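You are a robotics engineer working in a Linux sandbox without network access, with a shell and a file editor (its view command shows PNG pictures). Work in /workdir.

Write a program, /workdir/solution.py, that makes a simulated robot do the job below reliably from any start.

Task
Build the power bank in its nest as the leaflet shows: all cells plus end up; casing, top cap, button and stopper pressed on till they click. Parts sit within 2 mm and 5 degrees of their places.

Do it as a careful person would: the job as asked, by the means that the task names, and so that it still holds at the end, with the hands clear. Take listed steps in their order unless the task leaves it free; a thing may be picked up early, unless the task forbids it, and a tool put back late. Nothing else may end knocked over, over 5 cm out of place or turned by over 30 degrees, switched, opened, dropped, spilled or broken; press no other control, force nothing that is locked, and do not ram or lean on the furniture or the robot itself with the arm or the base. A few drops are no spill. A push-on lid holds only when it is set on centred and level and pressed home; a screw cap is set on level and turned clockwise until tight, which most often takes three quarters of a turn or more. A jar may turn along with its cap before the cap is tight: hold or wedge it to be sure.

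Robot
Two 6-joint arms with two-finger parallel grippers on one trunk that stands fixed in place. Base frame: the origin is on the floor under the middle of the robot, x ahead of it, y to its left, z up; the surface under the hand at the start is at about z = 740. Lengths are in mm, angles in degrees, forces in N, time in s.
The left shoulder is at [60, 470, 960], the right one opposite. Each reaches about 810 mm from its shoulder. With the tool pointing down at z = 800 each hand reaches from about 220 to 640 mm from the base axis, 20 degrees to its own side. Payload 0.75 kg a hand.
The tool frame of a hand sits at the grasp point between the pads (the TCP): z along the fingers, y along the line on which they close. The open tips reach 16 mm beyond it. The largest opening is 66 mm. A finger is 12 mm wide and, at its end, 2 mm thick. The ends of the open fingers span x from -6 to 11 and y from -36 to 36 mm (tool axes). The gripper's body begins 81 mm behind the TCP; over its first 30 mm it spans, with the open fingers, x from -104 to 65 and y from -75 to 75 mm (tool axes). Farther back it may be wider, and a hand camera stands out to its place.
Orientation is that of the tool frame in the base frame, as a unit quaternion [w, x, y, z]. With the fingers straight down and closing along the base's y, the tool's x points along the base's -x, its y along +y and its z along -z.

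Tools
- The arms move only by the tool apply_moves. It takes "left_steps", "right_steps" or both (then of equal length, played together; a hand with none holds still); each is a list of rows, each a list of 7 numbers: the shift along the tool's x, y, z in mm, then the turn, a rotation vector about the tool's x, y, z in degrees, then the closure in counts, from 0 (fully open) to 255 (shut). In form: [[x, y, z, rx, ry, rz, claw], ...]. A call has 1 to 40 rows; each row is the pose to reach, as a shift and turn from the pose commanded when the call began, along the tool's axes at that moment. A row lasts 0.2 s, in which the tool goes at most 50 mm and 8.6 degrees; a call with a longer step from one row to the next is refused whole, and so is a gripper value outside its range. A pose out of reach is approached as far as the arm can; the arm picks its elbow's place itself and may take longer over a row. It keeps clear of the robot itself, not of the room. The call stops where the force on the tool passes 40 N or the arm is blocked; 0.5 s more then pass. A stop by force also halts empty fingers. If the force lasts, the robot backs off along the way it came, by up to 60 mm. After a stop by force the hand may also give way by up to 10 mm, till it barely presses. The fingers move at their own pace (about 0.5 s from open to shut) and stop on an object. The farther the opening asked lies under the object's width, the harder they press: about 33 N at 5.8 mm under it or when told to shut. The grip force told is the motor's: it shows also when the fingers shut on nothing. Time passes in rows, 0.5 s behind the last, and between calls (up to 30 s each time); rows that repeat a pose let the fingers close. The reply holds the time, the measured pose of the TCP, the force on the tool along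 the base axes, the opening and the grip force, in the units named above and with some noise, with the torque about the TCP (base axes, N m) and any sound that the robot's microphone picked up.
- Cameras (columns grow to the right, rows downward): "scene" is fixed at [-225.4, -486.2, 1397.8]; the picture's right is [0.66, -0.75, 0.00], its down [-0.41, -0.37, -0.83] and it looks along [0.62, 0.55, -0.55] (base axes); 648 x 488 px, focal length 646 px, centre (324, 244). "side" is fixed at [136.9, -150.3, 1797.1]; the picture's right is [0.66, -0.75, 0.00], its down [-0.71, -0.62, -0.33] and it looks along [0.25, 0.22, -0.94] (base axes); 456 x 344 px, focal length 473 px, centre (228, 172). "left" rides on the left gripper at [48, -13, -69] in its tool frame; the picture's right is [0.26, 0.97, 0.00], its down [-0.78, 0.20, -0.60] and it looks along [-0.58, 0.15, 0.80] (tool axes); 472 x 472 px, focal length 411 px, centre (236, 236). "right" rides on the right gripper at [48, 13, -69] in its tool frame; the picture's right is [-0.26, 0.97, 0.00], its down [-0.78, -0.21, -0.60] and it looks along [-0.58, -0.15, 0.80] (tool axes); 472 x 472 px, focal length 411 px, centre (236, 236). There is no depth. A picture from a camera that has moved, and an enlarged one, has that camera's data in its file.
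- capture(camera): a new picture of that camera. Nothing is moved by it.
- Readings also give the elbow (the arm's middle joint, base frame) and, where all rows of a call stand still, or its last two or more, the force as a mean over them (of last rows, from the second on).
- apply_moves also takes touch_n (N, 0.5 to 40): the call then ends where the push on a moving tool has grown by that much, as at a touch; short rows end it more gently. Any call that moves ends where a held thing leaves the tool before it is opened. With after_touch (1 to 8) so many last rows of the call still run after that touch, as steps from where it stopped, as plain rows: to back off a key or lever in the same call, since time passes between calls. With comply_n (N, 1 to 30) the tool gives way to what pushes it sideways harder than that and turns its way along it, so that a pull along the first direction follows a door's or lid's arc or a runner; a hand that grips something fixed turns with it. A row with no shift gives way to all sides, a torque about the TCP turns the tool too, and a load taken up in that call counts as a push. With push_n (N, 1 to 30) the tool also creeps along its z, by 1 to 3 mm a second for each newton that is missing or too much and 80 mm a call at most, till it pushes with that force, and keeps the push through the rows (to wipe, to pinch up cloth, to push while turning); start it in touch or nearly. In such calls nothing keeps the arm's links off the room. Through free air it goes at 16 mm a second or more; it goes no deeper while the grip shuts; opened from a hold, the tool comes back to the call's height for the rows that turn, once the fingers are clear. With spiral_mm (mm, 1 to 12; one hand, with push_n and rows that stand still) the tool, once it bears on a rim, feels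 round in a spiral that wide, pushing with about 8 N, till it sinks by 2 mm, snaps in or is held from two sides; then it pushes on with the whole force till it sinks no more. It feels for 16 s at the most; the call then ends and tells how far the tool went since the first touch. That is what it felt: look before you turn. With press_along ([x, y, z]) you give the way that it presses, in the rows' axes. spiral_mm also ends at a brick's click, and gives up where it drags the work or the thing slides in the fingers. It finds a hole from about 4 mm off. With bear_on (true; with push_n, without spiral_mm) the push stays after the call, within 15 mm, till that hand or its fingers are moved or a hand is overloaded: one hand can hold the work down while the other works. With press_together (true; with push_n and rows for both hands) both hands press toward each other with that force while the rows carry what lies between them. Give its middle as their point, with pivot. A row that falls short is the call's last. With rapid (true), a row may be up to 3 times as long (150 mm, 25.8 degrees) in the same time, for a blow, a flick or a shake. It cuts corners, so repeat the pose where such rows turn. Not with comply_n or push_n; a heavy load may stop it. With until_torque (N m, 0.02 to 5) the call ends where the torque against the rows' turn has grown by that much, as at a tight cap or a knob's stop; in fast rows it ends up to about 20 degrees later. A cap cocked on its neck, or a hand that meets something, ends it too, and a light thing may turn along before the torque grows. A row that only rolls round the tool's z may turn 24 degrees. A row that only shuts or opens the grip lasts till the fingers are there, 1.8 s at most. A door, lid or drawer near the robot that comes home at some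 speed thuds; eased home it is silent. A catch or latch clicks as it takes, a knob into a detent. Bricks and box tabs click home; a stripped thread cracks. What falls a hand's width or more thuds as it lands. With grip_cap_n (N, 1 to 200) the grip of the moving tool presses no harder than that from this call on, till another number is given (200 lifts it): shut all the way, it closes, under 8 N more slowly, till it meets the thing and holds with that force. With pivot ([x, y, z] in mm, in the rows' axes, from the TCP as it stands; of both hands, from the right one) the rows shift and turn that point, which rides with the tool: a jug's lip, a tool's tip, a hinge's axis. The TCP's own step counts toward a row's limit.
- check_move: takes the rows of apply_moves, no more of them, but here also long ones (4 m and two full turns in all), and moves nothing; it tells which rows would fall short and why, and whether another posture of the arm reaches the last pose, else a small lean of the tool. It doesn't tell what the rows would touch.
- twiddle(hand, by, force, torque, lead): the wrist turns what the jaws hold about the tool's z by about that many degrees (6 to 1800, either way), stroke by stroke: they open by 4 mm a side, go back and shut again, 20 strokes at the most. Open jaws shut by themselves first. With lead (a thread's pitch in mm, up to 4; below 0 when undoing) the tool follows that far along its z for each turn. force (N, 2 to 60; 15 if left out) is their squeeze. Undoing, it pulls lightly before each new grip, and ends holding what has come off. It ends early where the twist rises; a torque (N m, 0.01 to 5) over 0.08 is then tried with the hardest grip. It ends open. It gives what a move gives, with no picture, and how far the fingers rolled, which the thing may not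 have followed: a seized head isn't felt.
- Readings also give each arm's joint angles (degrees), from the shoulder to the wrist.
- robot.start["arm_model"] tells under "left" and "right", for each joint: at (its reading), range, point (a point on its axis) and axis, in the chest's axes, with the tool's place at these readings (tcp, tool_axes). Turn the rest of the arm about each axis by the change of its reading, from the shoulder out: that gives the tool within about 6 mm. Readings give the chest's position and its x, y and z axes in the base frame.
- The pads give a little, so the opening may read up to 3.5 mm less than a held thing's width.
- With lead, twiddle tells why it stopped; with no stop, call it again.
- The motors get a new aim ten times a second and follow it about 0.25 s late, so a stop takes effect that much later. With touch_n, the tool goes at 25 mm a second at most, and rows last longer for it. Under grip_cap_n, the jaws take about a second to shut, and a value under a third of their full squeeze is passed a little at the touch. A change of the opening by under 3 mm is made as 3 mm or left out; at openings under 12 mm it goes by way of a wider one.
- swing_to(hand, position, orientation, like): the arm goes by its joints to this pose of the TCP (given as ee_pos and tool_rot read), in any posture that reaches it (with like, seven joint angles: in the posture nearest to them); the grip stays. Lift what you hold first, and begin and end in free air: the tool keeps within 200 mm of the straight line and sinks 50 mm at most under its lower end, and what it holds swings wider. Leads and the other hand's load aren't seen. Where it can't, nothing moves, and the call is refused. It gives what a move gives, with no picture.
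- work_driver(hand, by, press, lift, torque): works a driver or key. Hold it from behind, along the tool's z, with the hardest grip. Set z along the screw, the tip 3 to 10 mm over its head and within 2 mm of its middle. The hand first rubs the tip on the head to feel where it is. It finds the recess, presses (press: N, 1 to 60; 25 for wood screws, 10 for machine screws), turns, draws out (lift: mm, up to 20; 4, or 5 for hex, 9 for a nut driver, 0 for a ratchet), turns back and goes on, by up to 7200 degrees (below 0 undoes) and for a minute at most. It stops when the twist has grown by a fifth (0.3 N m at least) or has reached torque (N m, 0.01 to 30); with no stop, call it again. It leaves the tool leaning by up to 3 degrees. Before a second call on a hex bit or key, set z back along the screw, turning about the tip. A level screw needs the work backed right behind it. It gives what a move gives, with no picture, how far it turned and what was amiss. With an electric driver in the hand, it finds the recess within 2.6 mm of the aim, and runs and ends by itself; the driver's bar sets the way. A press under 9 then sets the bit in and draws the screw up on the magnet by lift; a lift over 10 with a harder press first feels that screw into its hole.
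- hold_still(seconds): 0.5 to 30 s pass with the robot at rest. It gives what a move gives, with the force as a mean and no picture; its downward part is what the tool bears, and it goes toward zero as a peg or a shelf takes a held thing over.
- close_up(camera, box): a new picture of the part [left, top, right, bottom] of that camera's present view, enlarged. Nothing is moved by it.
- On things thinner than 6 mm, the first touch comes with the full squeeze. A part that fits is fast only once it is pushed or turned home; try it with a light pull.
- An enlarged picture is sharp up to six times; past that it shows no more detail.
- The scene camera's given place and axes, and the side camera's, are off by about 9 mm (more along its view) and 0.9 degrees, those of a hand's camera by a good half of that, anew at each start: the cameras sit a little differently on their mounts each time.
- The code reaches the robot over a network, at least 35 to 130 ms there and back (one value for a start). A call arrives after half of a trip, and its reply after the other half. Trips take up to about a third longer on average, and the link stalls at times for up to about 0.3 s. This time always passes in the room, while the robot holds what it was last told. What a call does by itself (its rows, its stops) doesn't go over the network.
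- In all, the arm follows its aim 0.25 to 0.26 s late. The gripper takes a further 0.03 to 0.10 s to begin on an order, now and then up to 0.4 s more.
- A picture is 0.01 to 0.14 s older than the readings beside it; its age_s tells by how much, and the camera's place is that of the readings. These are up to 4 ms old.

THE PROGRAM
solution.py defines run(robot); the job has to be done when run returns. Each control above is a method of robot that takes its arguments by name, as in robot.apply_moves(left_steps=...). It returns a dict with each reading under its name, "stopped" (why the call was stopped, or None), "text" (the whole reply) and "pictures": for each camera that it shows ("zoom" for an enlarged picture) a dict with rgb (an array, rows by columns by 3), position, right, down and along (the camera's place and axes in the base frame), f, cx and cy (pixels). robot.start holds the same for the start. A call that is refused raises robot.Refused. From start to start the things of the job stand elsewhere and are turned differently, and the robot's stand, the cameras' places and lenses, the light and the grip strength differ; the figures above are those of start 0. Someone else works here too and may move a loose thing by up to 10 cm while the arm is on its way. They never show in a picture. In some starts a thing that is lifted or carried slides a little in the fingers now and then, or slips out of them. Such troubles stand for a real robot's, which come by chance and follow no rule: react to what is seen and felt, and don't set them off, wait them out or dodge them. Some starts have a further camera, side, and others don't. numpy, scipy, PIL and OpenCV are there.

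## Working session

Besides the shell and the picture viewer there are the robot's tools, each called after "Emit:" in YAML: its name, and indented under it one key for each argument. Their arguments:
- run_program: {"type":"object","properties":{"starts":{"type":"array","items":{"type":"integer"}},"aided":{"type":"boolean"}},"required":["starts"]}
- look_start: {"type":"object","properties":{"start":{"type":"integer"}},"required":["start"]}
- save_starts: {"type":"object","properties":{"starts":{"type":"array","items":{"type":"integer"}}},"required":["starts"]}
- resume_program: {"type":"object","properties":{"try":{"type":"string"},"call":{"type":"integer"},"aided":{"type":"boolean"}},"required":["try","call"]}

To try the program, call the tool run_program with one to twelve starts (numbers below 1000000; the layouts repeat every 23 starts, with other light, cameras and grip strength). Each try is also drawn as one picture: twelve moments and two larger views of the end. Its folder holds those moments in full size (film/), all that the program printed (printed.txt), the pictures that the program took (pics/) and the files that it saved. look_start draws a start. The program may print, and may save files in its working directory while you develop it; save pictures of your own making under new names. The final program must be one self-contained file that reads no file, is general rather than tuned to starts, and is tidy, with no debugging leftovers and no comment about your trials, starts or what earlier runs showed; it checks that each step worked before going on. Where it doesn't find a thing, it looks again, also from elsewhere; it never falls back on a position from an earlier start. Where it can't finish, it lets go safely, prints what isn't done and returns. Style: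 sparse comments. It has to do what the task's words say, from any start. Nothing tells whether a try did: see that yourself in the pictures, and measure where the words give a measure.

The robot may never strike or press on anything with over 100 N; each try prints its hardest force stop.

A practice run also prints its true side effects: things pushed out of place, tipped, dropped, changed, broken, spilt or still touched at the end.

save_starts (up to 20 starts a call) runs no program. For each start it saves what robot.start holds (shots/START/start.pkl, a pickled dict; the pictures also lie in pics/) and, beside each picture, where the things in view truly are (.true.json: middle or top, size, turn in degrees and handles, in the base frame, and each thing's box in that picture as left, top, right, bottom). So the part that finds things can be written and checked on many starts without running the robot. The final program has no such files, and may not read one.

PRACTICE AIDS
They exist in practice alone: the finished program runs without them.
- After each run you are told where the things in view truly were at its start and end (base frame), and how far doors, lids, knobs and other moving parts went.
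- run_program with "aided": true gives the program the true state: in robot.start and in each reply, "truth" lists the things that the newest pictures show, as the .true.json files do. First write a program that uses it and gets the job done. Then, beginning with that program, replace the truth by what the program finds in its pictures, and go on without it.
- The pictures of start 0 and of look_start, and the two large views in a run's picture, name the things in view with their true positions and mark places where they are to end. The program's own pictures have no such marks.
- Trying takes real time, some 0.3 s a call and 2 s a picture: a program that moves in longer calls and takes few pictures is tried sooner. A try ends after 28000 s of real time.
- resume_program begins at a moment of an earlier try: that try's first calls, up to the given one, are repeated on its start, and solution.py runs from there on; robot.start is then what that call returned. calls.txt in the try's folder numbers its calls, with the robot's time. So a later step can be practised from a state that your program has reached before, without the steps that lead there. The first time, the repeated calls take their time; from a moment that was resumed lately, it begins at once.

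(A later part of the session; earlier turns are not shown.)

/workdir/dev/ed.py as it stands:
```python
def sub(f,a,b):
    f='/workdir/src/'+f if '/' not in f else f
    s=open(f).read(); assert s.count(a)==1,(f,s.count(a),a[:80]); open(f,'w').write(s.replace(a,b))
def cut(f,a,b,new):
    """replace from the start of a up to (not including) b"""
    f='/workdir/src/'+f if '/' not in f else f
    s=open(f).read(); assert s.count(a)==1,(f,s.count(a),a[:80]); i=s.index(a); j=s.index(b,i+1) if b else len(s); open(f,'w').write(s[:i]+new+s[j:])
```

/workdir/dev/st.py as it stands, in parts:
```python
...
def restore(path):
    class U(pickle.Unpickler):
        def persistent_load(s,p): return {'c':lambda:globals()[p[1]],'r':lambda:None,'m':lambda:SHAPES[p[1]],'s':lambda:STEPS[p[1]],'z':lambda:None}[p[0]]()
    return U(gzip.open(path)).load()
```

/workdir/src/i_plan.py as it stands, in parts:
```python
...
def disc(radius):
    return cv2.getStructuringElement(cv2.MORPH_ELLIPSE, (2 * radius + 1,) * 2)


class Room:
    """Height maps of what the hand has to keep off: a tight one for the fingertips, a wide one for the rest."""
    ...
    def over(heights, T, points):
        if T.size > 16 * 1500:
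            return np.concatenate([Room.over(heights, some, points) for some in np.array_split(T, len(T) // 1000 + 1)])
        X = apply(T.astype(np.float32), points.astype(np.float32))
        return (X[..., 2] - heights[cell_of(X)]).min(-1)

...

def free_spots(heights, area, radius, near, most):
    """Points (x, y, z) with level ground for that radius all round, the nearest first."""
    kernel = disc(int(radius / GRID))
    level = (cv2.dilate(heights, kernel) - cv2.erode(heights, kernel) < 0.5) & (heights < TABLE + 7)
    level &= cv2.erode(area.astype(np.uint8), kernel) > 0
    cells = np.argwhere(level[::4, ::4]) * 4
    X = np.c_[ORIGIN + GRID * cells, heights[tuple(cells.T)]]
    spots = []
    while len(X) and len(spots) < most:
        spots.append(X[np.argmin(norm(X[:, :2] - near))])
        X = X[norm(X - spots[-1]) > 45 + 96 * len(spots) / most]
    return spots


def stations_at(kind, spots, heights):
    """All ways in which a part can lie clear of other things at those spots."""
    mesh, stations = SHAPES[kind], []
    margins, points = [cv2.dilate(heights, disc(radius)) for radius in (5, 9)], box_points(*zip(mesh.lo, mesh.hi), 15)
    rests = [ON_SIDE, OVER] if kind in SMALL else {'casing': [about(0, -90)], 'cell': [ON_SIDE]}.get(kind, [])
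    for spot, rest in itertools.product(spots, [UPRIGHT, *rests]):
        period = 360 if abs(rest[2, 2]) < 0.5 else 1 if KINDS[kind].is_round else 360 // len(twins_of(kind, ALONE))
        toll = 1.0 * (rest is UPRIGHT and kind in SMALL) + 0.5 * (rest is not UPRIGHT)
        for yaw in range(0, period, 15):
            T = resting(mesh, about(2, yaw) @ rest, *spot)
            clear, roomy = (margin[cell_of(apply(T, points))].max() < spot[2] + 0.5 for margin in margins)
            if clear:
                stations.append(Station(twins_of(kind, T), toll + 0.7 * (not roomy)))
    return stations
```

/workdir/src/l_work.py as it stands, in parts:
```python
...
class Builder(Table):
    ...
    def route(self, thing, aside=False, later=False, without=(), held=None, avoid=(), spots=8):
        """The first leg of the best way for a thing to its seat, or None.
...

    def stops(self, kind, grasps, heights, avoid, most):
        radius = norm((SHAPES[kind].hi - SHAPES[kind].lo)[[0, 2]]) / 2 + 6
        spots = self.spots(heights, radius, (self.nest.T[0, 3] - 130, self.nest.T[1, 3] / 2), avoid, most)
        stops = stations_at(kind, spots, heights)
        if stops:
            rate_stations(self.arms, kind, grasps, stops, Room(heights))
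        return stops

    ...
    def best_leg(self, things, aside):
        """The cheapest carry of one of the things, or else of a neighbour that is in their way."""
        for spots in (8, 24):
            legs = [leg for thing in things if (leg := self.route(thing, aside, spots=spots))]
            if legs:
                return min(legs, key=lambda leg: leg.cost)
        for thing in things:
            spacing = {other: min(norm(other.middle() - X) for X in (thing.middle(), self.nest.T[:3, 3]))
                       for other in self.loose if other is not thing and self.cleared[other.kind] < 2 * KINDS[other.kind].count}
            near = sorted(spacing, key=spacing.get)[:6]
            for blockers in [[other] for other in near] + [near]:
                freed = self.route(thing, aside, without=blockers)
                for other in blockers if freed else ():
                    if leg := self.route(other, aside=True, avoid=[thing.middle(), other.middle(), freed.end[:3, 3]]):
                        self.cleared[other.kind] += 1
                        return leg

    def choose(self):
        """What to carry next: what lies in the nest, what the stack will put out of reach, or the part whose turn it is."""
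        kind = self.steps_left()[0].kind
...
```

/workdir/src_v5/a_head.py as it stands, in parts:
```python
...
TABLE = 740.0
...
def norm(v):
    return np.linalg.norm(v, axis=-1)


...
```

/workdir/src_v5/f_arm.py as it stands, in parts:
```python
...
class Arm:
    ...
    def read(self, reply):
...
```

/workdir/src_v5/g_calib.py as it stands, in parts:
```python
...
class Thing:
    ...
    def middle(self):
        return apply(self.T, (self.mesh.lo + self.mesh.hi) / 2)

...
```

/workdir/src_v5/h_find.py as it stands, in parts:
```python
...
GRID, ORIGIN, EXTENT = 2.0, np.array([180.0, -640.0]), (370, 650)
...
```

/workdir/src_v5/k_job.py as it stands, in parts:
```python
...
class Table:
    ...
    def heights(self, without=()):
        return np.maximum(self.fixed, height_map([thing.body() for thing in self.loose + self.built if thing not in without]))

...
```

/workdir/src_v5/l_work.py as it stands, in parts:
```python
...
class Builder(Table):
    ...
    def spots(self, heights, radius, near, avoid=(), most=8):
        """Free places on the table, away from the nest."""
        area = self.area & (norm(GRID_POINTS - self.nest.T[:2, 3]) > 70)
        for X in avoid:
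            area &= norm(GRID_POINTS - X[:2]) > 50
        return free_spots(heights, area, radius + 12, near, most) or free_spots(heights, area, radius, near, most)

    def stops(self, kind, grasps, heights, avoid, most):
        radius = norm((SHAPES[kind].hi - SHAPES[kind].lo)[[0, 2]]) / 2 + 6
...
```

```bash
cd /workdir; cat src/e_kin.py src/f_arm.py src/j_rig.py
```

```text
# ---------------------------------------------------------------- arm kinematics

UPPER, UPPER_LEAN, FOREARM, HAND = 305.9, 11.25, 300.0, 199.7
FLANGE = np.array([[0.0, 0, 1], [0, 1, 0], [-1, 0, 0]])
LOWER_LIMIT = np.array([-100.0, -60, 8, -170, 12, -171])
UPPER_LIMIT = np.array([100.0, 68.5, 165, 170, 122, 171])


def chain(shoulder, q):
    """Tool pose, and a point and the axis of each joint, for joint angles q (..., 6)."""
    q = np.moveaxis(np.asarray(q, float), -1, 0)
    base = about(2, q[0])
    elbow = shoulder + UPPER * (base @ about(1, q[1] + UPPER_LEAN))[..., 2]
    fore = base @ about(1, q[1] + q[2] - 90)
    wrist = elbow + FOREARM * fore[..., 0]
    rolled = fore @ about(0, q[3])
    R = rolled @ about(1, q[4]) @ about(0, q[5]) @ FLANGE
    points = np.stack(np.broadcast_arrays(shoulder, shoulder, elbow, wrist, wrist, wrist), -2)
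    axes = np.stack([base[..., 2], base[..., 1], base[..., 1], fore[..., 0], rolled[..., 1], R[..., 2]], -2)
    return pose(wrist + HAND * R[..., 2], R), points, axes


def solve_joints(shoulder, T):
    """Joint angles for tool poses T (..., 4, 4), elbow up; nan where the arm is too short."""
    w = T[..., :3, 3] - HAND * T[..., :3, 2] - shoulder
    r = norm(w)
    with np.errstate(invalid='ignore'):
        lift = np.degrees(np.arccos((UPPER ** 2 + r ** 2 - FOREARM ** 2) / (2 * UPPER * r)))
        bend = np.degrees(np.arccos((r ** 2 - UPPER ** 2 - FOREARM ** 2) / (2 * UPPER * FOREARM)))
    q0 = np.degrees(np.arctan2(w[..., 1], w[..., 0]))
    q1 = np.degrees(np.arccos(w[..., 2] / r)) - lift - UPPER_LEAN
    q2 = bend + UPPER_LEAN
    M = np.swapaxes(about(2, q0) @ about(1, q1 + q2 - 90), -1, -2) @ T[..., :3, :3] @ FLANGE.T
    wrist = np.degrees([np.arctan2(M[..., 1, 0], -M[..., 2, 0]), np.arccos(np.clip(M[..., 0, 0], -1, 1)),
                        np.arctan2(M[..., 0, 1], M[..., 0, 2])])
    return np.stack([q0, q1, q2, *wrist], -1)



def twists(points, axes, X):
    """Columns: the nudge of a body at X per degree of turn about each axis."""
    return np.swapaxes(np.concatenate([np.cross(axes, X[..., None, :] - points) * np.pi / 180, axes], -1), -1, -2)


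ERROR_SIZES = np.repeat((2.0, 5.0, 0.5, 6.0, 0.7), (6, 3, 3, 3, 3))
CLAW_WIDTHS, CLAW_COUNTS = (0, 12.1, 18.9, 27.1, 35, 49.9, 66), (255, 210, 180, 150, 120, 60, 0)
# A joint rests off its aim by its sag, and by its slack in the direction it went; both grow with the hand's lever (m).
SAG, SAG_BY_LEVER = np.array([(0, 0.1, -0.25, 0, -0.11, 0), (0, -3.2, 0, -3.6, -3.2, 0)])
SLACK, SLACK_BY_LEVER = np.array([(0.16, 0.55, 0.38, 0.17, 0.2, 0.21), (0, 1.3, 0, 0, 0, 0)])
STIFFNESS = np.radians([172, 255, 227, 58, 110, 12]) * 1000  # N mm a degree
SHOULDER = np.eye(6)[1]


class Arm:
    """One arm: its readings, its aim, and the errors that lie between the readings and the truth."""

    def __init__(self, name, start):
        self.name, self.side = name, 1 if name == 'left' else -1
        self.shoulder = np.array([60.0, 470.0 * self.side, 960.0])
        self.error = np.zeros(18)  # joint offsets, nudge of the shoulder, nudge of the camera on its mount
        self.doubt, self.balance = np.diag(ERROR_SIZES ** 2), np.ones(3)
        self.trim = np.eye(4)  # a further correction that holds for one piece of work
        self.shunned = []  # tool poses at which something went wrong
        self.read(start)
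        self.aim, self.aim_known, self.opening = self.q.copy(), False, self.width
        self.sag, self.slack = SAG.copy(), SLACK.copy()
        self.load = self.grasp = None  # the thing held, and its pose in the tool frame
        self.camera = View(start['pictures'][name])
        self.mount = inv(chain(self.shoulder, self.q)[0]) @ self.camera.T

    def read(self, reply):
        if self.name + '_tool_rot' not in reply:
            return
        w, x, y, z = reply[self.name + '_tool_rot']
        told = pose(reply[self.name + '_ee_pos'], Rotation.from_quat([x, y, z, w]).as_matrix())
        q = np.array(reply[self.name + '_joint angles'])[[0, 1, 3, 4, 5, 6]] * np.where([1, 0, 0, 1, 0, 1], -self.side, 1)
        T, points, axes = chain(self.shoulder, q)
        J = twists(points, axes, T[:3, 3])
        weighted = J.T / np.repeat((0.08, 0.05), 3) ** 2
        self.q = q + np.linalg.solve(weighted @ J + np.eye(6) / 0.04 ** 2, weighted @ gap(told, T))
        self.width, self.angles = reply[self.name + '_grip_width'], list(reply[self.name + '_joint angles'])
        self.squeeze = reply[self.name + '_gripper_force']

    def stand(self):
        return self.trim @ pose(self.shoulder + self.error[6:9], rot(self.error[9:12]))

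    def tool(self, q=None):
        return self.stand() @ chain(np.zeros(3), (self.q if q is None else q) + self.error[:6])[0]

    def lens(self):
        return self.mount @ pose(self.error[12:15], rot(self.error[15:]))

    def joints(self, T):
        return solve_joints(np.zeros(3), inv(self.stand()) @ T) - self.error[:6]

    def sway(self, q, X):
        """How the camera's errors nudge a body at X that is fixed to it: (..., 6, 18)."""
        T, points, axes = chain(np.zeros(3), q + self.error[:6])
        B = self.stand()
        camera = B @ T @ self.lens()
        eye, shift = np.swapaxes(camera[..., :3, :3], -1, -2), np.broadcast_to(np.eye(6, 3), X.shape[:-1] + (6, 3))
        return np.concatenate([twists(apply(B, points), axes @ B[:3, :3].T, X), shift,
                               twists(B[:3, 3], np.broadcast_to(np.eye(3), eye.shape), X),
                               shift @ camera[..., :3, :3], twists(camera[..., None, :3, 3], eye, X)], -1)

    def fingers(self):
        return [(mesh, self.tool() @ pose((0, side * self.width / 2, 0))) for side, mesh in FINGERS.items()]

    def motion(self, q, points):
        """How points that the tool carries move per degree of each joint: (points, 3, 6)."""
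        _, pivots, hinges = chain(np.zeros(3), q + self.error[:6])
        X = apply(self.tool(q), points)
        return twists(apply(self.stand(), pivots), np.broadcast_to(hinges, (len(X), 6, 3)), X)[:, :3]

    def lead(self, q, way):
        """The aim that takes each joint to q going that way (-1 or 1), or lets it rest there (0)."""
        T, points, axes = chain(np.zeros(3), q)
        lever = -np.degrees(twists(points, axes, (points[..., 3, :] + T[..., :3, 3]) / 2)[..., 2, :]) / 1000
        return q + self.sag + SAG_BY_LEVER * lever + way * (self.slack + SLACK_BY_LEVER * lever)

    def pushing(self, T, point, force):
        """The aim that lies just so far past the tool pose T that a point on the tool pushes with that force."""
        q = self.joints(T)
        return self.lead(q, 0.5 * SHOULDER * force.any()) + np.degrees(force @ self.motion(q, point[None])[0]) / STIFFNESS

    def learn(self, way):
        miss = 0.06 * np.clip(self.aim - self.lead(self.q, way), -0.5, 0.5)
        self.sag = SAG + np.clip(self.sag - SAG + miss * np.abs(way), -0.25, 0.25)
        self.slack = SLACK + np.clip(self.slack - SLACK + miss * way, -0.12, 0.12)

    def rows(self, aims):
        D = inv(chain(self.shoulder, self.aim)[0]) @ chain(self.shoulder, aims)[0]
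        return np.c_[D[:, :3, 3], rotvec(D[:, :3, :3]), np.full(len(D), np.interp(self.opening, CLAW_WIDTHS, CLAW_COUNTS))]


def subdivided(q0, stops, pace):
    """Joint angles row by row through the stops, at most pace mm (and a sixth as many degrees) a row."""
    path = []
    for q in stops:
        T = chain(np.zeros(3), np.linspace(q0, q, 9))[0]
        D = inv(T[:-1]) @ T[1:]
        size = max(8 * norm(D[:, :3, 3]).max(), 48 * norm(rotvec(D[:, :3, :3])).max(), 5 * np.abs(q - q0).max())
        path += list(np.linspace(q0, q, int(size / pace) + 2)[1:])
        q0 = q


def within_limits(q0, aims):
    """The aims, with more put in where a step is too long for one row."""
    rows = []
    for q in aims:
        D = inv(chain(np.zeros(3), q0)[0]) @ chain(np.zeros(3), q)[0]
        count = int(max(norm(D[:3, 3]) / 48, norm(rotvec(D[:3, :3])) / 8.3)) + 1
        rows += list(np.linspace(q0, q, count + 1)[1:])
        q0 = q
    return np.array(rows)


# ---------------------------------------------------------------- moving the arms

def between(A, B, pace):
    """Poses along the straight line from A to B, at most pace mm apart."""
    d = gap(B, A)
    share = np.linspace(0, 1, int(max(norm(d[:3]), 6 * norm(d[3:])) / pace) + 2)[1:, None]
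    return pose(A[:3, 3] + share * d[:3], rot(share * d[3:]) @ A[:3, :3])


def reachable(arm, T):
    """T, drawn toward the shoulder as far as the arm needs."""
    wrist = T[..., :3, 3] - HAND * T[..., :3, 2] - arm.stand()[:3, 3]
    level = wrist * (1, 1, 0)
    most = np.sqrt((REACH + 4) ** 2 - wrist[..., 2] ** 2)
    return shifted(T, -unit(level) * np.maximum(norm(level) - most, 0)[..., None])


def hand_points(arm):
    """Points on the hand and on its load, in the tool frame."""
    points = [opened(FINGER_ENDS[::3], max(arm.width, arm.opening)), opened(FINGER_ROOTS, arm.width), HAND_BODY]
    if arm.load:
        points.append(apply(arm.grasp, box_points(*zip(arm.load.mesh.lo, arm.load.mesh.hi), 15)))
    return np.concatenate(points)


def ways_along(q0, path):
    """The way each joint goes in each row of a path; one that hardly moves rests, one that pauses keeps its way."""
    steps = np.diff(np.r_[[q0], path], axis=0)
    ways = np.sign(steps) * (np.abs(steps) > 0.004) * (np.abs(steps).sum(0) > 0.07)
    for k in range(1, len(ways)):
        ways[k] = np.where(ways[k], ways[k], ways[k - 1])
    return ways


# How far a move typically misses: as a whole, and joint by joint.
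TOOL_JITTER, JOINT_JITTER = spread(0.52, 0.13), np.diag([0.03, 0.1, 0.08, 0.04, 0.05, 0.04]) ** 2
JOINT_SETS = np.array(list(itertools.product((0, 1), repeat=6))[1:])


class Rig:
    def __init__(self, robot):
        self.robot = robot
        self.arms = [Arm(name, robot.start) for name in ('left', 'right')]
        self.clicks, self.time = 0, 0.0

    def take(self, reply):
        self.clicks += 'snap' in reply['text'] or 'click' in reply['text']
        self.time = reply.get('time', self.time)
        for arm in self.arms:
            arm.read(reply)
        return reply

    def anchor(self, arm):
        """Rows count from the commanded pose, which drifts and is unknown after a stop; a swing in free air sets it."""
        aim = arm.lead(arm.q, 0)
        T = chain(arm.shoulder, aim)[0]
        try:
            self.take(self.robot.swing_to(hand=arm.name, position=T[:3, 3].tolist(), like=arm.angles,
                                          orientation=np.roll(Rotation.from_matrix(T[:3, :3]).as_quat(), 1).tolist()))
            arm.aim, arm.aim_known = aim, True
        except self.robot.Refused:
            pass

    def send(self, aims, **options):
        """Plays joint aims, given row by row for one or both arms."""
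        if not all(np.isfinite(rows).all() for rows in aims.values()):
            raise Trouble('out of reach')
        aims = {arm: within_limits(arm.aim, rows) for arm, rows in aims.items()}
        count = max(map(len, aims.values()))
        for first in range(0, count, 40):
            part = {arm: rows[np.minimum(np.arange(first, min(first + 40, count)), len(rows) - 1)] for arm, rows in aims.items()}
            steps = {arm.name + '_steps': arm.rows(rows).tolist() for arm, rows in part.items()}
            reply = self.take(self.robot.apply_moves(**steps, **options))
            stopped = reply['stopped'] or 'out of reach' in reply['text'] and 'out of reach'
            for arm, rows in part.items():
                arm.aim = arm.q if stopped else rows[-1]
                arm.aim_known &= not stopped
            if stopped:
                raise Trouble('the arm was stopped: %s' % stopped)

    def follow(self, paths, wait=0, free=True):
        """Takes the arms along joint paths, after taking up their slack; in free air this also teaches how large that is."""
        if not all(np.isfinite(path).all() for path in paths.values()):
            raise Trouble('out of reach')
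        aims, sure = {}, {}
        for arm, path in paths.items():
            ways = ways_along(arm.q, path)
            sure[arm] = ways[-1] * (np.abs(path[-1] - np.r_[[arm.q], path][max(len(path) - 2, 0)]) > 0.4)
            aims[arm] = np.r_[[arm.lead(arm.q, 0.8 * ways[0])], arm.lead(path, ways)[[*range(len(path)), *[-1] * wait]]]
        self.send(aims)
        for arm in paths:
            if free and arm.aim_known:
                arm.learn(sure[arm])

    def line(self, arm, T, pace=12, wait=0, free=True):
        self.follow({arm: arm.joints(reachable(arm, between(arm.tool(), T, pace)))}, wait, free)

    def grip(self, arm, opening, push_on=False, **options):
        arm.opening = np.clip(opening, 0, 66)
        self.send({arm: (arm.aim if push_on else arm.lead(arm.q, 0))[None]}, **options)

    def shot(self, arm, X=None):
        """A picture by the arm's camera, enlarged to show the points X if they are given."""
        if X is None:
            return Shot(self.take(self.robot.capture(camera=arm.name))['pictures'][arm.name], arm)
        u = arm.camera.pixels(apply(inv(arm.tool() @ arm.lens()), X))
        side = int(np.clip(np.ptp(u, axis=0).max() + 20, 90, arm.camera.size.min()))
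        corner = np.clip((u.min(0) + u.max(0) - side) / 2, 0, arm.camera.size - side).astype(int)
        reply = self.take(self.robot.close_up(camera=arm.name, box=[*corner.tolist(), *(corner + side).tolist()]))
        return Shot(reply['pictures']['zoom'], arm)

    def steer(self, arm, goal, points, tolerance, tries, axes=np.eye(3)):
        """Corrects the tool till the points it carries are that near, along the axes, to where they would be at the goal.

        Tells how far off they stay, in tolerances.
        """
        tolerance, extra = np.broadcast_to(tolerance, points.shape), np.zeros((2, 6))
        for attempt in range(tries + 1):
            off = ((apply(goal, points) - apply(arm.tool(), points)) @ axes / tolerance).ravel()
            if attempt == tries or np.abs(off).max() < 1 + attempt / tries / 2:
                return np.abs(off).max()
            J = (axes.T @ arm.motion(arm.q, points) / tolerance[..., None]).reshape(-1, 6)
            T, pivots, hinges = chain(np.zeros(3), arm.q)
            inverse = np.linalg.pinv(twists(pivots, hinges, T[:3, 3]))
            # Every joint that moves adds its jitter, so only those are used that are worth it.
            some = J * JOINT_SETS[:, None]
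            steps = np.linalg.solve(np.swapaxes(some, 1, 2) @ some + np.eye(6), (off @ some)[..., None])[..., 0]
            jitter = np.sum(some @ (inverse @ TOOL_JITTER @ inverse.T + JOINT_JITTER) * some, (1, 2))
            step, before = steps[np.argmin(np.sum((off - steps @ J.T) ** 2, 1) + jitter)], arm.q
            way = np.sign(step)
            ways = np.array([way < 0, way > 0])
            self.send({arm: (arm.lead(before + step, way) + (extra * ways).sum(0))[None]})
            # A joint that stuck or missed is aimed that much farther or nearer when it next goes the same way.
            stuck = (arm.q - before) * way < 0.3 * np.abs(step)
            extra += ways * np.where(stuck, 0.08 * way, 0.4 * np.clip(before + step - arm.q, -0.5, 0.5))

    def dip(self, arm, point, depth):
        """Lowers a point that the tool carries by the shoulder alone, which the other joints' jitter does not disturb."""
        turn = -depth / arm.motion(arm.q, point[None])[0, 2, 1]
        self.follow({arm: arm.q + np.linspace(0, turn, int(abs(depth) / 2.5) + 2)[1:, None] * SHOULDER}, free=False)

    def land(self, arm, point):
        """Lowers a point that is nearly there till it rests lightly on what is under it."""
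        for _ in range(3):
            before = apply(arm.tool(), point)[2]
            self.dip(arm, point, 2.4)
            if before - apply(arm.tool(), point)[2] < 1.2:
                return

    def bear(self, arm, T, point, force):
        """Makes a point on the tool push straight down with that force."""
        self.send({arm: np.linspace(arm.aim, arm.pushing(T, point, -force * EZ), 4)[[1, 2, 3, 3]]})

    def rub(self, arm, T, point, force, sideways):
        """Bears down on a point and pushes it sideways, once all round."""
        forces = np.roll(circle(2 * sideways, -force, n=8), int(2 * sideways), 0)
        self.send({arm: arm.pushing(T, point, np.r_[forces, forces[:1], [-force * EZ]])})

    def course(self, arm, goal, room):
        """Joint angles row by row to the goal: up, across and down, as low as the room allows."""
        ends = [arm.tool(), arm.tool(goal)]
        points, ways = hand_points(arm), []
        for T, q in zip(ends, (arm.q, goal)):
            inward = unit((arm.shoulder - T[:3, 3]) * (1, 1, 0))
            ways.append([(0, q[None])])
            for rise, back in itertools.product((20, 40, 70, 110, 160, 220), (0, 50, 130)):
                up = shifted(T, min(rise, 40) * EZ)
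                steps = np.r_[between(T, up, 20), between(up, shifted(T, rise * EZ + back * inward), 35)[int(rise <= 40 and not back):]]
                steps = arm.joints(reachable(arm, steps))
                if np.all((steps > LOWER_LIMIT) & (steps < UPPER_LIMIT)):
                    ways[-1].append((rise + back, np.r_[[q], steps]))
        best = -np.inf, None
        for (_, out), (_, home) in sorted(itertools.product(*ways), key=lambda pair: pair[0][0] + pair[1][0]):
            path = np.r_[out, subdivided(out[-1], [home[-1]], 42), home[::-1][1:]]
            T = arm.tool(np.linspace(path[:-1], path[1:], 4, axis=1)[:, :3].reshape(-1, 6))
            T = np.r_[T, ends[1:]]
            gone = np.r_[0, np.cumsum(norm(np.diff(T[:, :3, 3], axis=0)))]
            clear = room.over(room.wide, T, points)
            spare = (clear - np.minimum(32, np.minimum(clear[0] + 0.7 * gone, clear[-1] + 0.7 * (gone[-1] - gone)))).min()
            if spare > best[0]:
                best = spare, path[1:]
            if spare > -2:
                break
        if best[0] < -22:
            raise Trouble('no way for the arm')
        return best[1]
```

```bash
cd /workdir; cat dev/sim.py dev/st.py dev/b.sh dev/build.sh; cat dev/t55.py | head -60
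```

```text
# control-flow / planning test with ideal kinematics and no vision
exec(open('/workdir/dev/lib.py').read())
import traceback
s=int(sys.argv[1]); A,S,T,nest,F,L=layout(s); st=survey(s)[0]
ev=Evidence(S,nest); ev.furniture=[nest]+[f for f in F if f.kind not in('riser','nest')]; AREA=work_area(ev)
class R:
    class Refused(Exception): pass
    def __init__(s):
        s.start=st; s.r=dict(st,text="",left_gripper_force=9,right_gripper_force=9); s.T={}; s.n=0; s.t=0; s.p=0
        for h in('left','right'):
            q=s.r[h+'_tool_rot']; s.T[h]=pose(s.r[h+'_ee_pos'],Rotation.from_quat(q[1:]+q[:1]).as_matrix())
    def put(s,h,T):
        s.T[h]=T; q=Rotation.from_matrix(T[:3,:3]).as_quat(); s.r[h+'_ee_pos']=list(T[:3,3]); s.r[h+'_tool_rot']=[q[3],*q[:3]]
        j=solve_joints(np.array([60,470 if h=='left' else -470,960.]),T); assert np.isfinite(j).all()
        s.r[h+'_joint angles']=list(np.insert(j*([-1,1,1,-1,1,-1] if h=='left' else 1),2,0))
    def swing_to(s,hand,position,orientation,like): s.put(hand,pose(position,Rotation.from_quat(np.roll(orientation,-1)).as_matrix())); return s.r
    def apply_moves(s,left_steps=None,right_steps=None,**kw):
        s.n+=1; s.r=dict(s.r,stopped=None,time=s.t); s.t+=.5+.2*len(left_steps or right_steps)
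        for h,rows in(('left',left_steps),('right',right_steps)):
            if rows is None: continue
            rows=np.array(rows); assert 1<=len(rows)<=40 and np.isfinite(rows).all()
            Ts=np.r_[[np.eye(4)],pose(rows[:,:3],rot(rows[:,3:6]))]; D=inv(Ts[:-1])@Ts[1:]
            assert norm(D[:,:3,3]).max()<=50 and norm(rotvec(D[:,:3,:3])).max()<=8.6
            s.put(h,s.T[h]@Ts[-1]); s.r[h+'_grip_width']=np.interp(rows[-1,6],CLAW_COUNTS[::-1],CLAW_WIDTHS[::-1]) or W[0]
        return s.r
    def capture(s,camera): s.p+=1; return s.r
    def close_up(s,camera,box): s.p+=1; return dict(s.r,pictures={'zoom':s.r['pictures'][camera]})
W=[0]
Arm.lead=lambda s,q,w:q+0; Arm.learn=lambda s,w:0
def fi(s,views,group,guess,cov,*a,**k): s.T,s.score,s.points=guess,.7,300
def slook(s,shots,guides):
    for a in s.job.arms:
        if a.load: s.job.sight_load(a,shots)
    return np.ones(200)
Stack.look=slook; Rig.land=lambda *a:0
Fit.__init__=fi; plus_sign=lambda *a:1; label_ink=lambda *a:1
def bear(s,arm,T,p,f): s.clicks+=f>=15
Rig.bear=bear; Rig.rub=lambda *a:0
def sv(j):
    if j.nest: raise KeyboardInterrupt('resurvey')
    sh=j.sweep(); j.windows={x.arm:1-x.cover(x.fingers(),margin=4) for x in sh[:2]}; j.nest,j.area,j.loose=nest,AREA,L; j.furniture=[nest]+[f for f in F if f.kind!='nest']; j.fixed=height_map([t.body() for t in j.furniture]); j.fixed[0]=STAND
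Table.survey=sv
_e=Table.examine_small
def es(j,t): T=t.T; _e(j,t); t.T=T
Table.examine_small=es; outline_match=lambda *a:1
_p=Builder.pick; out=[]
def pk(j,l):
    W[0]=l.grasp.width; out.append('%s%s%s(%.0f)'%(l.thing.kind[:3]+l.thing.kind[-1],l.arm.name[0].upper(),'' if l.last else '*',l.cost)); _p(j,l)
Builder.pick=pk
_a=Builder.advance
def adv(j):
    try: _a(j)
    except Exception as e:
        out.append('!'+repr(e)+str([f.name for f in traceback.extract_tb(e.__traceback__)][-4:]))
        if not isinstance(e,Trouble): traceback.print_exc(); raise KeyboardInterrupt
        if sum(o[0]=='!' for o in out)>3: raise KeyboardInterrupt
        raise
Builder.advance=adv
r=R(); t=time.process_time()
try: run(r)
except KeyboardInterrupt as e: out.append('ABORT')
print(s,' '.join(out),'| calls',r.n,'sim %.0f'%r.t,'pics',r.p,'cpu %.0f'%(time.process_time()-t))
exec(open('/workdir/dev/lib.py').read())
import gzip
class _G(dict):
    pass
def restore(path):
    class U(pickle.Unpickler):
        def persistent_load(s,p): return {'c':lambda:globals()[p[1]],'r':lambda:None,'m':lambda:SHAPES[p[1]],'s':lambda:STEPS[p[1]],'z':lambda:None}[p[0]]()
    return U(gzip.open(path)).load()
#!/bin/bash
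cd /workdir; rm -f STOP; dev/build.sh src/*.py dev/guard.py dev/hooks.py "$@"
#!/bin/bash
# build.sh [files...] -> solution.py
cd /workdir; cat "$@" > solution.py; python3 -m py_compile solution.py && wc -l solution.py
exec(open('/workdir/dev/lib.py').read())
out=pickle.load(open('/workdir/tmp/ends.pkl','rb')); r=[]
for i,(s,c,p,f,up,im) in enumerate(out):
    g=cv2.GaussianBlur(im.astype(np.float32).mean(-1),(0,0),.8); D=np.arange(5,11.3,.7); P=np.array([circle(d,0,n=16) for d in D])
    t=tone(cv2.remap(g,((P[...,0]+10)*59/20).astype(np.float32),((P[...,1]+10)*59/20).astype(np.float32),cv2.INTER_LINEAR))
    a=np.median(np.abs(np.diff(t,axis=0)).max(0)); b=np.median(np.ptp(np.diff(t,axis=0),axis=0)); m=np.ptp(np.median(t-t.mean(0),1))
    r.append((a,b,m,i,s,p,up,np.exp(np.median(t))-10))
for x in sorted(r)[:22]: print('%.3f %.3f %.3f #%d %s %s up %.1f tone %.0f'%x)
```

```bash
cd /workdir; cat dev/lib.py | head -30; cat > dev/t60.py <<'E'
exec(open('/workdir/dev/st.py').read())
import time
j=restore(sys.argv[1]); j=j if hasattr(j,'loose') else j[0]
for t in j.loose: print(t.kind,np.round(t.middle()),np.round(t.T[:3,2],2),t.can_wait)
c=[t for t in j.loose if t.kind=='casing'][0]
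def show(l):
    if l: print(l.thing.kind,l.arm.name,'cost %.1f'%l.cost,l.last,np.round(l.end[:3,3]),np.round(l.end[:3,2],2))
    else: print(None)
for kw in (dict(later=True),dict(aside=True),dict(aside=True,spots=24),dict(aside=True,spots=48)):
    t=time.time(); print(kw,end=' '); show(j.route(c,**kw)); print(time.time()-t)
t=time.time(); show(j.best_leg([c],True)); print(time.time()-t)
E
OMP_NUM_THREADS=1 timeout 500 python3 dev/t60.py runs/034_start32/st/0054.pkl 2>&1 | tail -40
```

```text
import glob,pickle,time,sys,os,json
for _f in sorted(glob.glob('/workdir/src/*.py')): exec(compile(open(_f).read(),_f,'exec'))
np.set_printoptions(precision=2,suppress=True,linewidth=200)
def load(n): return pickle.load(open('/workdir/tmp/'+n+'.pkl','rb'))
def overlay(view,bodies,others=(),sc=2,g=0.6,crop=True,pad=15,size=None):
    X,u,n,st,_=visible_edges(view,list(bodies),list(others),1500)
    im=np.ascontiguousarray(view.rgb[...,::-1]); im=(255*(im/255.)**g).astype(np.uint8)
    lo=np.zeros(2,int)
    if crop and len(u):
        lo=np.maximum(u.min(0)-pad,0).astype(int); hi=np.minimum(u.max(0)+pad,view.size).astype(int); im=im[lo[1]:hi[1],lo[0]:hi[0]]
    if size: sc=size/max(im.shape[:2])
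    im=cv2.resize(im,None,fx=sc,fy=sc,interpolation=cv2.INTER_CUBIC)
    if len(u):
        o,s=edge_candidates(view,u,n,st,3); ok=(s*np.exp(-.5*(o/.8)**2)).max(1)>.3
        for p,k in zip((u-lo)*sc,ok):
            x,y=int(p[0]),int(p[1]); im[max(y-1,0):y+1,max(x-1,0):x+1]=(0,255,0) if k else (0,0,255)
    return im
def label(im,t): cv2.putText(im,t,(3,12),0,.45,(0,255,255),1); return im
def sheet(ims,cols,out='/workdir/tmp/m1.png'):
    rows=[]
    for i in range(0,len(ims),cols):
        r=ims[i:i+cols]; h=max(a.shape[0] for a in r)
        rows.append(np.hstack([np.pad(a,((0,h-a.shape[0]+2),(0,2),(0,0))) for a in r]))
    w=max(a.shape[1] for a in rows)
    cv2.imwrite(out,np.vstack([np.pad(a,((0,0),(0,w-a.shape[1]),(0,0))) for a in rows]))
def rectify(view,T,z,xr,yr,s,grid=5,g=0.6):
    u=(np.arange(xr[0]*s,xr[1]*s)+.5)/s; v=(np.arange(yr[1]*s,yr[0]*s,-1)-.5)/s
    X=apply(T,np.stack(np.broadcast_arrays(u[None],v[:,None],z),-1))
    q=(view.project(X)-.5).astype(np.float32)
    im=cv2.remap(np.ascontiguousarray(view.rgb[...,::-1]),q[...,0],q[...,1],cv2.INTER_CUBIC); im=(255*(im/255.)**g).astype(np.uint8); o=im.copy()
red plate [ 505. -250.  754.] [0. 0. 1.] False
green plate [366. 240. 754.] [0. 0. 1.] False
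top cap [ 377. -287.  751.] [-0.03  0.01  1.  ] False
board [ 449. -249.  758.] [0. 0. 1.] False
stopper [ 438. -410.  745.] [-0. -0.  1.] False
cell [ 693. -278.  772.] [0.01 0.   1.  ] False
bottom cap [307. 329. 749.] [-0.04  0.09  1.  ] False
black holder [416.  28. 746.] [-0.01 -0.    1.  ] False
orange holder [590. 296. 753.] [ 0.1  -0.01  1.  ] False
button [ 631. -273.  746.] [-0. -0.  1.] False
casing [579.   6. 754.] [ 0.99 -0.13  0.01] False
cell [ 361. -398.  772.] [ 0.01 -0.    1.  ] False
cell [ 568. -250.  779.] [0. 0. 1.] False
cell [355. -28. 773.] [0. 0. 1.] False
cell [ 359. -112.  772.] [ 0. -0.  1.] False
{'later': True} None
1.0781786441802979
{'aside': True} None
1.7164146900177002
{'aside': True, 'spots': 24} casing left cost 11.0 False [489. 168. 760.] [0.26 0.97 0.  ]
1.770639181137085
{'aside': True, 'spots': 48} casing left cost 10.6 False [464. 172. 760.] [0.5  0.87 0.  ]
2.0957717895507812
casing left cost 11.0 False [489. 168. 760.] [0.26 0.97 0.  ]
3.4280378818511963
```

```bash
cd /workdir; python3 - <<'E'
exec(open('/workdir/dev/ed.py').read())
sub('src/i_plan.py','''            return np.concatenate([Room.over(heights, some, points) for some in np.array_split(T, len(T) // 1000 + 1)])
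''','''            parts = np.array_split(T.reshape(-1, 4, 4), T.size // 16000 + 1)
            return np.concatenate([Room.over(heights, some, points) for some in parts]).reshape(T.shape[:-2])
''')
E
cat dev/ed.py | head; OMP_NUM_THREADS=1 timeout 200 python3 dev/sim.py 15 2>&1 | tail -4 | cut -c1-420; cat dev/hooks.py | head -120
```

```text
def sub(f,a,b):
    f='/workdir/src/'+f if '/' not in f else f
    s=open(f).read(); assert s.count(a)==1,(f,s.count(a),a[:80]); open(f,'w').write(s.replace(a,b))
def cut(f,a,b,new):
    """replace from the start of a up to (not including) b"""
    f='/workdir/src/'+f if '/' not in f else f
    s=open(f).read(); assert s.count(a)==1,(f,s.count(a),a[:80]); i=s.index(a); j=s.index(b,i+1) if b else len(s); open(f,'w').write(s[:i]+new+s[j:])
15 cellR*(5) redeL*(27) orarL*(5) cellL*(5) botpL(4) greeL(3) blarL(3) cellL(3) cellL(3) cellL(3) cellL(3) cellR*(6) cellL(3) orarL(3) redeL(8) boadL(4) casgL*(7) casgL(3) toppL(3) butnR(5) storL*(14) storL(6) | calls 452 sim 822 pics 198 cpu 107


# ------------------------------------------------ dev hooks
import pickle,time,sys,traceback,os,re,resource
np.set_printoptions(precision=2,suppress=True,linewidth=200)
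_LOG=open('log.txt','w',buffering=1); _N=[0]; _TRUTH={}; _PIC=[0]; _T0=time.time(); _JOB=[None]; _SIM=[0]
_KIND={'bottom cap':'bottom cap','green contact plate':'green plate','black cell holder':'black holder','round cell':'cell','orange cell holder':'orange holder','red contact plate':'red plate','control board':'board','outer casing':'casing','top cap':'top cap','power button':'button','dust stopper':'stopper'}
def say(*a): print('[%d]'%_N[0],*a,file=_LOG)
class Spy:
    def __init__(s,r): s._r=r; s.start=r.start; s.Refused=r.Refused
    def __getattr__(s,name):
        f=getattr(s._r,name)
        def g(**kw):
            if os.path.exists('/workdir/STOP') or os.path.exists('STOP'): raise KeyboardInterrupt('stop file')
            try: r=f(**kw)
            finally: _N[0]+=1
            _SIM[0]=r.get('time',_SIM[0])
            if name in('capture','close_up'):
                _TRUTH['now']=r.get('truth',[])
                if re.search('sound|click|thud',r['text']): say('PICTEXT',r['text'][-200:])
            else:
                h=[k[:-6] for k in kw if k.endswith('_steps')] or [kw.get('hand','left')]; o={k:v for k,v in kw.items() if not k.endswith('_steps') and name!='swing_to'}
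                extra=[l for l in r['text'].split('\n') if not re.match(r'(time|left_|right_|chest|stops so far|(left|right) joints allow)',l) and l.strip()]
                for a in h[:1]:
                    print('   %d t%.0f %s n%d'%(_N[0],r['time'],a[0],len(kw.get(a+'_steps',[]))),r[a+'_ee_pos'],'F',r[a+'_contact_force'],'w',r[a+'_grip_width'],r[a+'_gripper_force'],o or '',*(['EXTRA',' | '.join(extra)] if extra else []),file=_LOG)
            return r
        return g
def truth_of(kind,X):
    c=[t for t in _TRUTH.get('now',[]) if _KIND.get(t['name'],t['name'])==kind]
    t=min(c,key=lambda t:norm(np.subtract(t['centre'],X)),default=None)
    return t and 'TRUE %s yaw %g tilt %g'%([int(c) for c in t['centre']],t['yaw'],t['tilt']) or ''
def told(T,mesh):
    return '%s yaw %.1f tilt %.1f'%(apply(T,(mesh.lo+mesh.hi)/2).round(1),np.degrees(np.arctan2(T[1,0],T[0,0])),angle(T[:3,2],EZ))
def _wrap(cls,name,before=None,after=None):
    f=getattr(cls,name)
    def g(self,*a,**k):
        if before: before(self,*a,**k)
        r=f(self,*a,**k)
        if after: after(self,r,*a,**k)
        return r
    setattr(cls,name,g)
def _fit(tag,t,f): say(tag,t.kind,'s%.2f n%d'%(f.score,f.points),'moved',gap(f.T,t.T).round(1),told(f.T,t.mesh),truth_of(t.kind,t.middle()))
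_wrap(Table,'locate',after=lambda s,f,t,*a,**k:_fit('locate',t,f))
def _stack(s,found,shots,guides):
    ax=s.things[0].T[:3,:3]; g=np.mean([s.links[s.things.index(t)]@s.mean for t in guides],0)
    say('stack',len(shots),'s%.2f n%d'%(found.mean() if len(found) else 0,len(found)),'guide',(g[:3]@ax).round(1),g[3:].round(1),*['%s %s'%(sh.arm.name[0],np.r_[s.mean[s.number(sh.arm)][:3]@ax,s.mean[s.number(sh.arm)][3:]].round(1)) for sh in shots])
_wrap(Stack,'look',after=_stack)
_wrap(Fitting,'look',after=lambda s,r,*a:s.arm.load and say('LOOK',s.thing.kind,'h',s.height().round(1),'off',(s.axes.T@(apply(s.arm.tool(),s.points())-apply(s.tool_at(0),s.points())).T)[:2,[0,-1]].round(1).tolist()))
_wrap(Rig,'steer',after=lambda s,r,*a,**k:r>1.5 and say('STEER miss %.1f'%r))
_wrap(Builder,'watch',after=lambda s,r,*a:r or say('NOWATCH'))
_wrap(Builder,'grasp',after=lambda s,r,l:say('GRIPPED',l.arm.width,l.arm.squeeze,'want',l.grasp.width))
_wrap(Fitting,'seen',after=lambda s,off:say('SEEN',s.thing.kind,'z',off[:,2].round(1),'xy',(off@s.axes)[[0,-1],:2].round(1).tolist(),truth_of(s.thing.kind,s.thing.middle())))
_wrap(Fitting,'enter',after=lambda s,r:say('ENTERED',s.thing.kind,s.gate.height,s.height().round(1),'low %.1f'%s.lowest()))
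_wrap(Fitting,'lower',after=lambda s,r:say('LOWERED',s.thing.kind,r,s.height().round(1)))
_wrap(Fitting,'press',after=lambda s,r,*a:say('PRESSED',s.thing.kind,s.clicked()))
_wrap(Fitting,'settle',before=lambda s,off:say('SETTLE',s.thing.kind))
_wrap(Fitting,'run',after=lambda s,r:say('BUILT',s.thing.kind,len(s.job.built),'sim %.0f real %.0f cpu %.0f mem %d'%(_SIM[0],time.time()-_T0,time.process_time(),resource.getrusage(0).ru_maxrss/1024)))
_wrap(Rig,'dip',before=lambda s,*a:say('DIP'))
_wrap(Table,'examine',after=lambda s,r,t:(t.kind in(*SMALL,'casing') or t.kind=='cell' and t.T[2,2]<.95) and say('EXAMINED',t.kind,told(t.T,t.mesh),truth_of(t.kind,t.middle())))
_wrap(Table,'check_poles',after=lambda s,r,t,sh:t.kind=='cell' and say('poles',r,'%.1f'%t.polarity))
_wrap(Table,'take_stock',after=lambda s,r,sh:say('STOCK',len(s.loose),'; '.join('%s %s %.0f'%(t.kind,t.middle().round().astype(int),angle(t.T[:3,2],EZ)) for t in s.loose)))
_wrap(Table,'audit',after=lambda s,r:say('AUDIT',len(s.built)))
_wrap(Builder,'pick',before=lambda s,l:say('PICK',l.thing.kind,l.arm.name,'cost %.1f'%l.cost,'last' if l.last else 'ASIDE %s'%l.end[:3,3].round(),'at',apply(l.grasp.T,TIP).round(1),'z',l.grasp.T[:3,2].round(2),l.opening,l.release))
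_wrap(Builder,'abandon',before=lambda s,a:say('ABANDON'))
_wrap(Builder,'put_down',before=lambda s,l:say('PUT',l.thing.kind))
class _P(pickle.Pickler):
    def persistent_id(s,o):
        if isinstance(o,type) and globals().get(o.__name__) is o: return('c',o.__name__)
        if isinstance(o,Spy): return('r',)
        if isinstance(o,Mesh): return('m',next(k for k,v in SHAPES.items() if v is o))
        if isinstance(o,Step): return('s',STEPS.index(o))
        if isinstance(o,np.ndarray) and o.ndim==3 and o.size>2e5: return('z',)
def save(job):
    import gzip; os.makedirs('st',exist_ok=True)
    with gzip.open('st/%04d.pkl'%_N[0],'wb',1) as f: _P(f).dump(job)
def restore(robot,path):
    import gzip
    class U(pickle.Unpickler):
        def persistent_load(s,p): return {'c':lambda:globals()[p[1]],'r':lambda:robot,'m':lambda:SHAPES[p[1]],'s':lambda:STEPS[p[1]],'z':lambda:None}[p[0]]()
    job=_JOB[0]=U(gzip.open(path)).load(); _N[0]=int(path[-8:-4])
    if robot: job.rig.take(robot.start)
    for t in job.built: t.T=job.seat(t.step)
    return job
_advance=Builder.advance
import ctypes; _libc=ctypes.CDLL('libc.so.6')
def advance(self):
    save(self); _libc.malloc_trim(0)
    try: _advance(self)
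    except Exception as e:
        say('TROUBLE',repr(e),'in',[f.name for f in traceback.extract_tb(e.__traceback__) if f.name not in('g','advance')][-4:])
        if not isinstance(e,Trouble): say('BUG',traceback.format_exc())
        _N.append(0)
        if len(_N)>MAXTROUBLE or not isinstance(e,Trouble) and len(_N)>3: raise KeyboardInterrupt('too many troubles')
        raise
Builder.advance=advance; MAXTROUBLE=12
def _keep(self,s,arm,X=None):
    os.makedirs('shots',exist_ok=True); job=_JOB[0]
    pickle.dump(dict(rgb=cv2.imencode('.png',s.rgb)[1],f=s.f,centre=s.centre,T=s.T,arm=arm.name,trims=[a.trim for a in self.arms],balance=s.balance,fingers=[[T for m,T in a.fingers()] for a in self.arms],truth=_TRUTH.get('now'),
        things=[(t.kind,t.T) for t in job.loose+job.built+job.furniture],load=[(a.load.kind,a.tool()@a.grasp) for a in self.arms if a.load]),open('shots/%04d.pkl'%_N[0],'wb'))
_wrap(Rig,'shot',after=_keep)
_wrap(Builder,'__init__',after=lambda s,r,robot:_JOB.__setitem__(0,s))
_run=run
def run(robot):
    _guard(LIMIT); robot=Spy(robot)
    try:
        if robot.start['time']>0:
            job=restore(robot,next(p for p in open('/workdir/dev/RESUME').read().split() if '_'+os.getcwd().split('_')[-1]+'/' in p)); job.build(); job.finish(); print(job.doubts,[s.kind for s in job.steps_left()])
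        else: _run(robot)
    except KeyboardInterrupt as e: print('aborted',e)
    say('END',len(_JOB[0].built),'sim %.0f real %.0f'%(_SIM[0],time.time()-_T0))
LIMIT=2200
```

```bash
cd /workdir; sed -e 's/^r=R(); t=time.process_time()/_r=Builder.route\ndef rt(j,t,*a,**k):\n    l=_r(j,t,*a,**k)\n    if len(out)<4: print(len(out),t.kind,np.round(t.middle()),np.round(t.T[:3,2],1),a,{x:([o.kind for o in v] if x=="without" else v) for x,v in k.items() if x!="avoid"},l and round(l.cost,1))\n    if len(out)>=3: raise KeyboardInterrupt\n    return l\nBuilder.route=rt\n&/' dev/sim.py > dev/sim2.py; OMP_NUM_THREADS=1 timeout 300 python3 dev/sim2.py 15 2>&1 | tail -60 | cut -c1-220
```

```text
0 green plate [391. 412. 754.] [0. 0. 1.] () {'later': True} 2.5
0 black holder [558. 375. 752.] [0. 0. 1.] () {'later': True} 3.1
0 orange holder [343. 194. 748.] [0. 0. 1.] () {'later': True} 2.5
0 cell [474.  34. 778.] [0. 0. 1.] () {'later': True} 2.6
0 cell [ 373. -123.  781.] [0. 0. 1.] () {'later': True} 3.4
0 casing [583. 484. 760.] [-1.  -0.3  0. ] () {'later': True} 7.2
0 cell [ 575. -207.  776.] [0. 0. 1.] () {'later': True} None
0 cell [ 575. -207.  776.] [0. 0. 1.] (True,) {'spots': 8} None
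0 cell [ 575. -207.  776.] [0. 0. 1.] (True,) {'spots': 24} 5.1
1 top cap [398. -44. 752.] [-0.  0.  1.] () {'later': True} 2.7
1 stopper [369. 113. 746.] [-0. -0. -1.] () {'later': True} 14.2
1 stopper [369. 113. 746.] [-0. -0. -1.] () {'aside': True} 18.9
1 cell [ 546. -104.  781.] [-0.  0.  1.] () {'later': True} None
1 cell [ 546. -104.  781.] [-0.  0.  1.] (True,) {'spots': 8} None
1 cell [ 546. -104.  781.] [-0.  0.  1.] (True,) {'spots': 24} None
1 cell [ 546. -104.  781.] [-0.  0.  1.] (True,) {'without': ['red plate']} None
1 cell [ 546. -104.  781.] [-0.  0.  1.] (True,) {'without': ['bottom cap']} None
1 cell [ 546. -104.  781.] [-0.  0.  1.] (True,) {'without': ['board']} None
1 cell [ 546. -104.  781.] [-0.  0.  1.] (True,) {'without': ['cell']} None
1 cell [ 546. -104.  781.] [-0.  0.  1.] (True,) {'without': ['stopper']} None
1 cell [ 546. -104.  781.] [-0.  0.  1.] (True,) {'without': ['cell']} None
1 cell [ 546. -104.  781.] [-0.  0.  1.] (True,) {'without': ['red plate', 'bottom cap', 'board', 'cell', 'stopper', 'cell']} 5.4
1 red plate [515. -44. 754.] [0. 0. 1.] () {'aside': True} 27.4
2 cell [ 546. -104.  781.] [-0.  0.  1.] () {'later': True} None
2 cell [ 546. -104.  781.] [-0.  0.  1.] (True,) {'spots': 8} None
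2 cell [ 546. -104.  781.] [-0.  0.  1.] (True,) {'spots': 24} None
2 cell [ 546. -104.  781.] [-0.  0.  1.] (True,) {'without': ['bottom cap']} None
2 cell [ 546. -104.  781.] [-0.  0.  1.] (True,) {'without': ['board']} None
2 cell [ 546. -104.  781.] [-0.  0.  1.] (True,) {'without': ['cell']} None
2 cell [ 546. -104.  781.] [-0.  0.  1.] (True,) {'without': ['stopper']} None
2 cell [ 546. -104.  781.] [-0.  0.  1.] (True,) {'without': ['cell']} None
2 cell [ 546. -104.  781.] [-0.  0.  1.] (True,) {'without': ['orange holder']} 6.1
2 orange holder [343. 194. 748.] [0. 0. 1.] () {'aside': True} 5.0
3 cell [ 546. -104.  781.] [-0.  0.  1.] () {'later': True} 6.1
15 cellR*(5) redeL*(27) orarL*(5) ABORT | calls 60 sim 122 pics 31 cpu 93
```

```bash
cd /workdir; python3 - <<'E'
exec(open('/workdir/dev/ed.py').read())
cut('i_plan.py','def free_spots(','def stations_at(','''def free_spots(heights, area, radius, near, most):
    """Points (x, y, z) on level ground, first those that are near and have that radius free all round."""
    level = area & (cv2.dilate(heights, disc(1)) - cv2.erode(heights, disc(1)) < 0.5) & (heights < TABLE + 7)
    free = GRID * cv2.distanceTransform(level.astype(np.uint8), cv2.DIST_L2, 5)
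    cells = np.argwhere(free[::3, ::3] > min(0.45 * radius, 30)) * 3
    X = np.c_[ORIGIN + GRID * cells, heights[tuple(cells.T)]]
    cost, spots = norm(X[:, :2] - near) + 4 * np.maximum(radius - free[tuple(cells.T)], 0), []
    while len(spots) < most and np.isfinite(cost).any():
        spots.append(X[np.argmin(cost)])
        cost[norm(X - spots[-1]) < 42 + 60 * len(spots) / most] = np.inf
    return spots


''')
cut('l_work.py','        spots = []\n        for room in (radius + 12','    def stops(','''        return free_spots(heights, area, radius + 12, near, most)

''')
sub('l_work.py','''                freed = self.route(thing, aside, without=blockers)
                for other in blockers if freed else ():
                    if leg := self.route(other, aside=True, avoid=[thing.middle(), other.middle(), freed.end[:3, 3]]):
                        self.cleared[other.kind] += 1
                        return leg
''','''                freed = self.route(thing, aside, without=blockers)
                legs = [leg for other in (blockers if freed else ())
                        if (leg := self.route(other, aside=True, avoid=[thing.middle(), other.middle(), freed.end[:3, 3]]))]
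                if legs:
                    leg = min(legs, key=lambda leg: leg.cost)
                    self.cleared[leg.thing.kind] += 1
                    return leg
''')
E
grep -n "GRID\b.*=\|ORIGIN.*=" src/*.py | head -5
seq 0 22 | OMP_NUM_THREADS=1 timeout 560 xargs -P2 -I{} sh -c 'timeout 200 python3 dev/sim.py {} 2>&1 | tail -4 | cut -c1-420' > tmp/sim2.txt; sort -n tmp/sim2.txt | sed -e 's/ [a-z]*[LR]([2-5])//g'
```

```text
src/h_find.py:95:GRID, ORIGIN, EXTENT = 2.0, np.array([180.0, -640.0]), (370, 650)
0 casgL*(6) toppR*(5) | calls 375 sim 657 pics 173 cpu 22
1 storR*(8) casgL*(5) | calls 382 sim 670 pics 170 cpu 13
2 casgL*(9) storL*(8) | calls 369 sim 693 pics 173 cpu 14
3 casgL*(6) storR*(7) | calls 379 sim 651 pics 170 cpu 14
4 butnL*(8) casgL*(7) storR*(7) | calls 381 sim 711 pics 178 cpu 17
5 storL*(7) casgL*(6) toppR(6) butnR*(9) | calls 380 sim 698 pics 179 cpu 17
6 casgL*(6) toppR*(8) storL(6) | calls 364 sim 657 pics 174 cpu 16
7 storL*(8) casgL*(7) cellR*(8) toppR*(6) | calls 428 sim 756 pics 180 cpu 27
8 storR*(23) cellR*(8) cellR(8) casgL*(13) casgL*(7) storL*(14) | calls 414 sim 775 pics 189 cpu 32
9 casgL*(11) casgL*(6) | calls 358 sim 674 pics 171 cpu 12
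10 casgL*(7) storL*(9) orarL(6) | calls 357 sim 656 pics 170 cpu 14
11 butnL*(7) casgL*(9) toppR*(5) | calls 385 sim 700 pics 174 cpu 17
12 redeR(8) boadR*(5) casgL*(6) toppR*(6) | calls 371 sim 705 pics 172 cpu 26
13 toppR*(5) | calls 351 sim 637 pics 164 cpu 13
14 storL*(12) cellR*(7) cellR*(7) casgL*(6) | calls 408 sim 726 pics 185 cpu 28
15 cellL*(5) cellR*(5) cellR*(5) redeR*(18) redeL(8) casgL*(7) storL*(15) storL(6) | calls 447 sim 826 pics 194 cpu 34
16 butnR*(7) casgL*(7) | calls 368 sim 644 pics 170 cpu 11
17 cellR*(5) redeR(8) casgL*(6) butnL*(11) storR*(12) | calls 419 sim 750 pics 183 cpu 32
18 butnR*(8) blarL(6) casgL*(6) | calls 368 sim 678 pics 173 cpu 14
19 redeR(8) casgL*(6) toppR*(5) | calls 395 sim 743 pics 171 cpu 26
20 botpL*(7) greeL*(18) greeR(11) blarR(19) casgL*(16) casgR*(7) storR(6) | calls 396 sim 745 pics 181 cpu 26
21 casgL*(11) storL*(7) casgL*(5) | calls 409 sim 702 pics 176 cpu 16
22 casgL*(7) | calls 350 sim 647 pics 164 cpu 11
```

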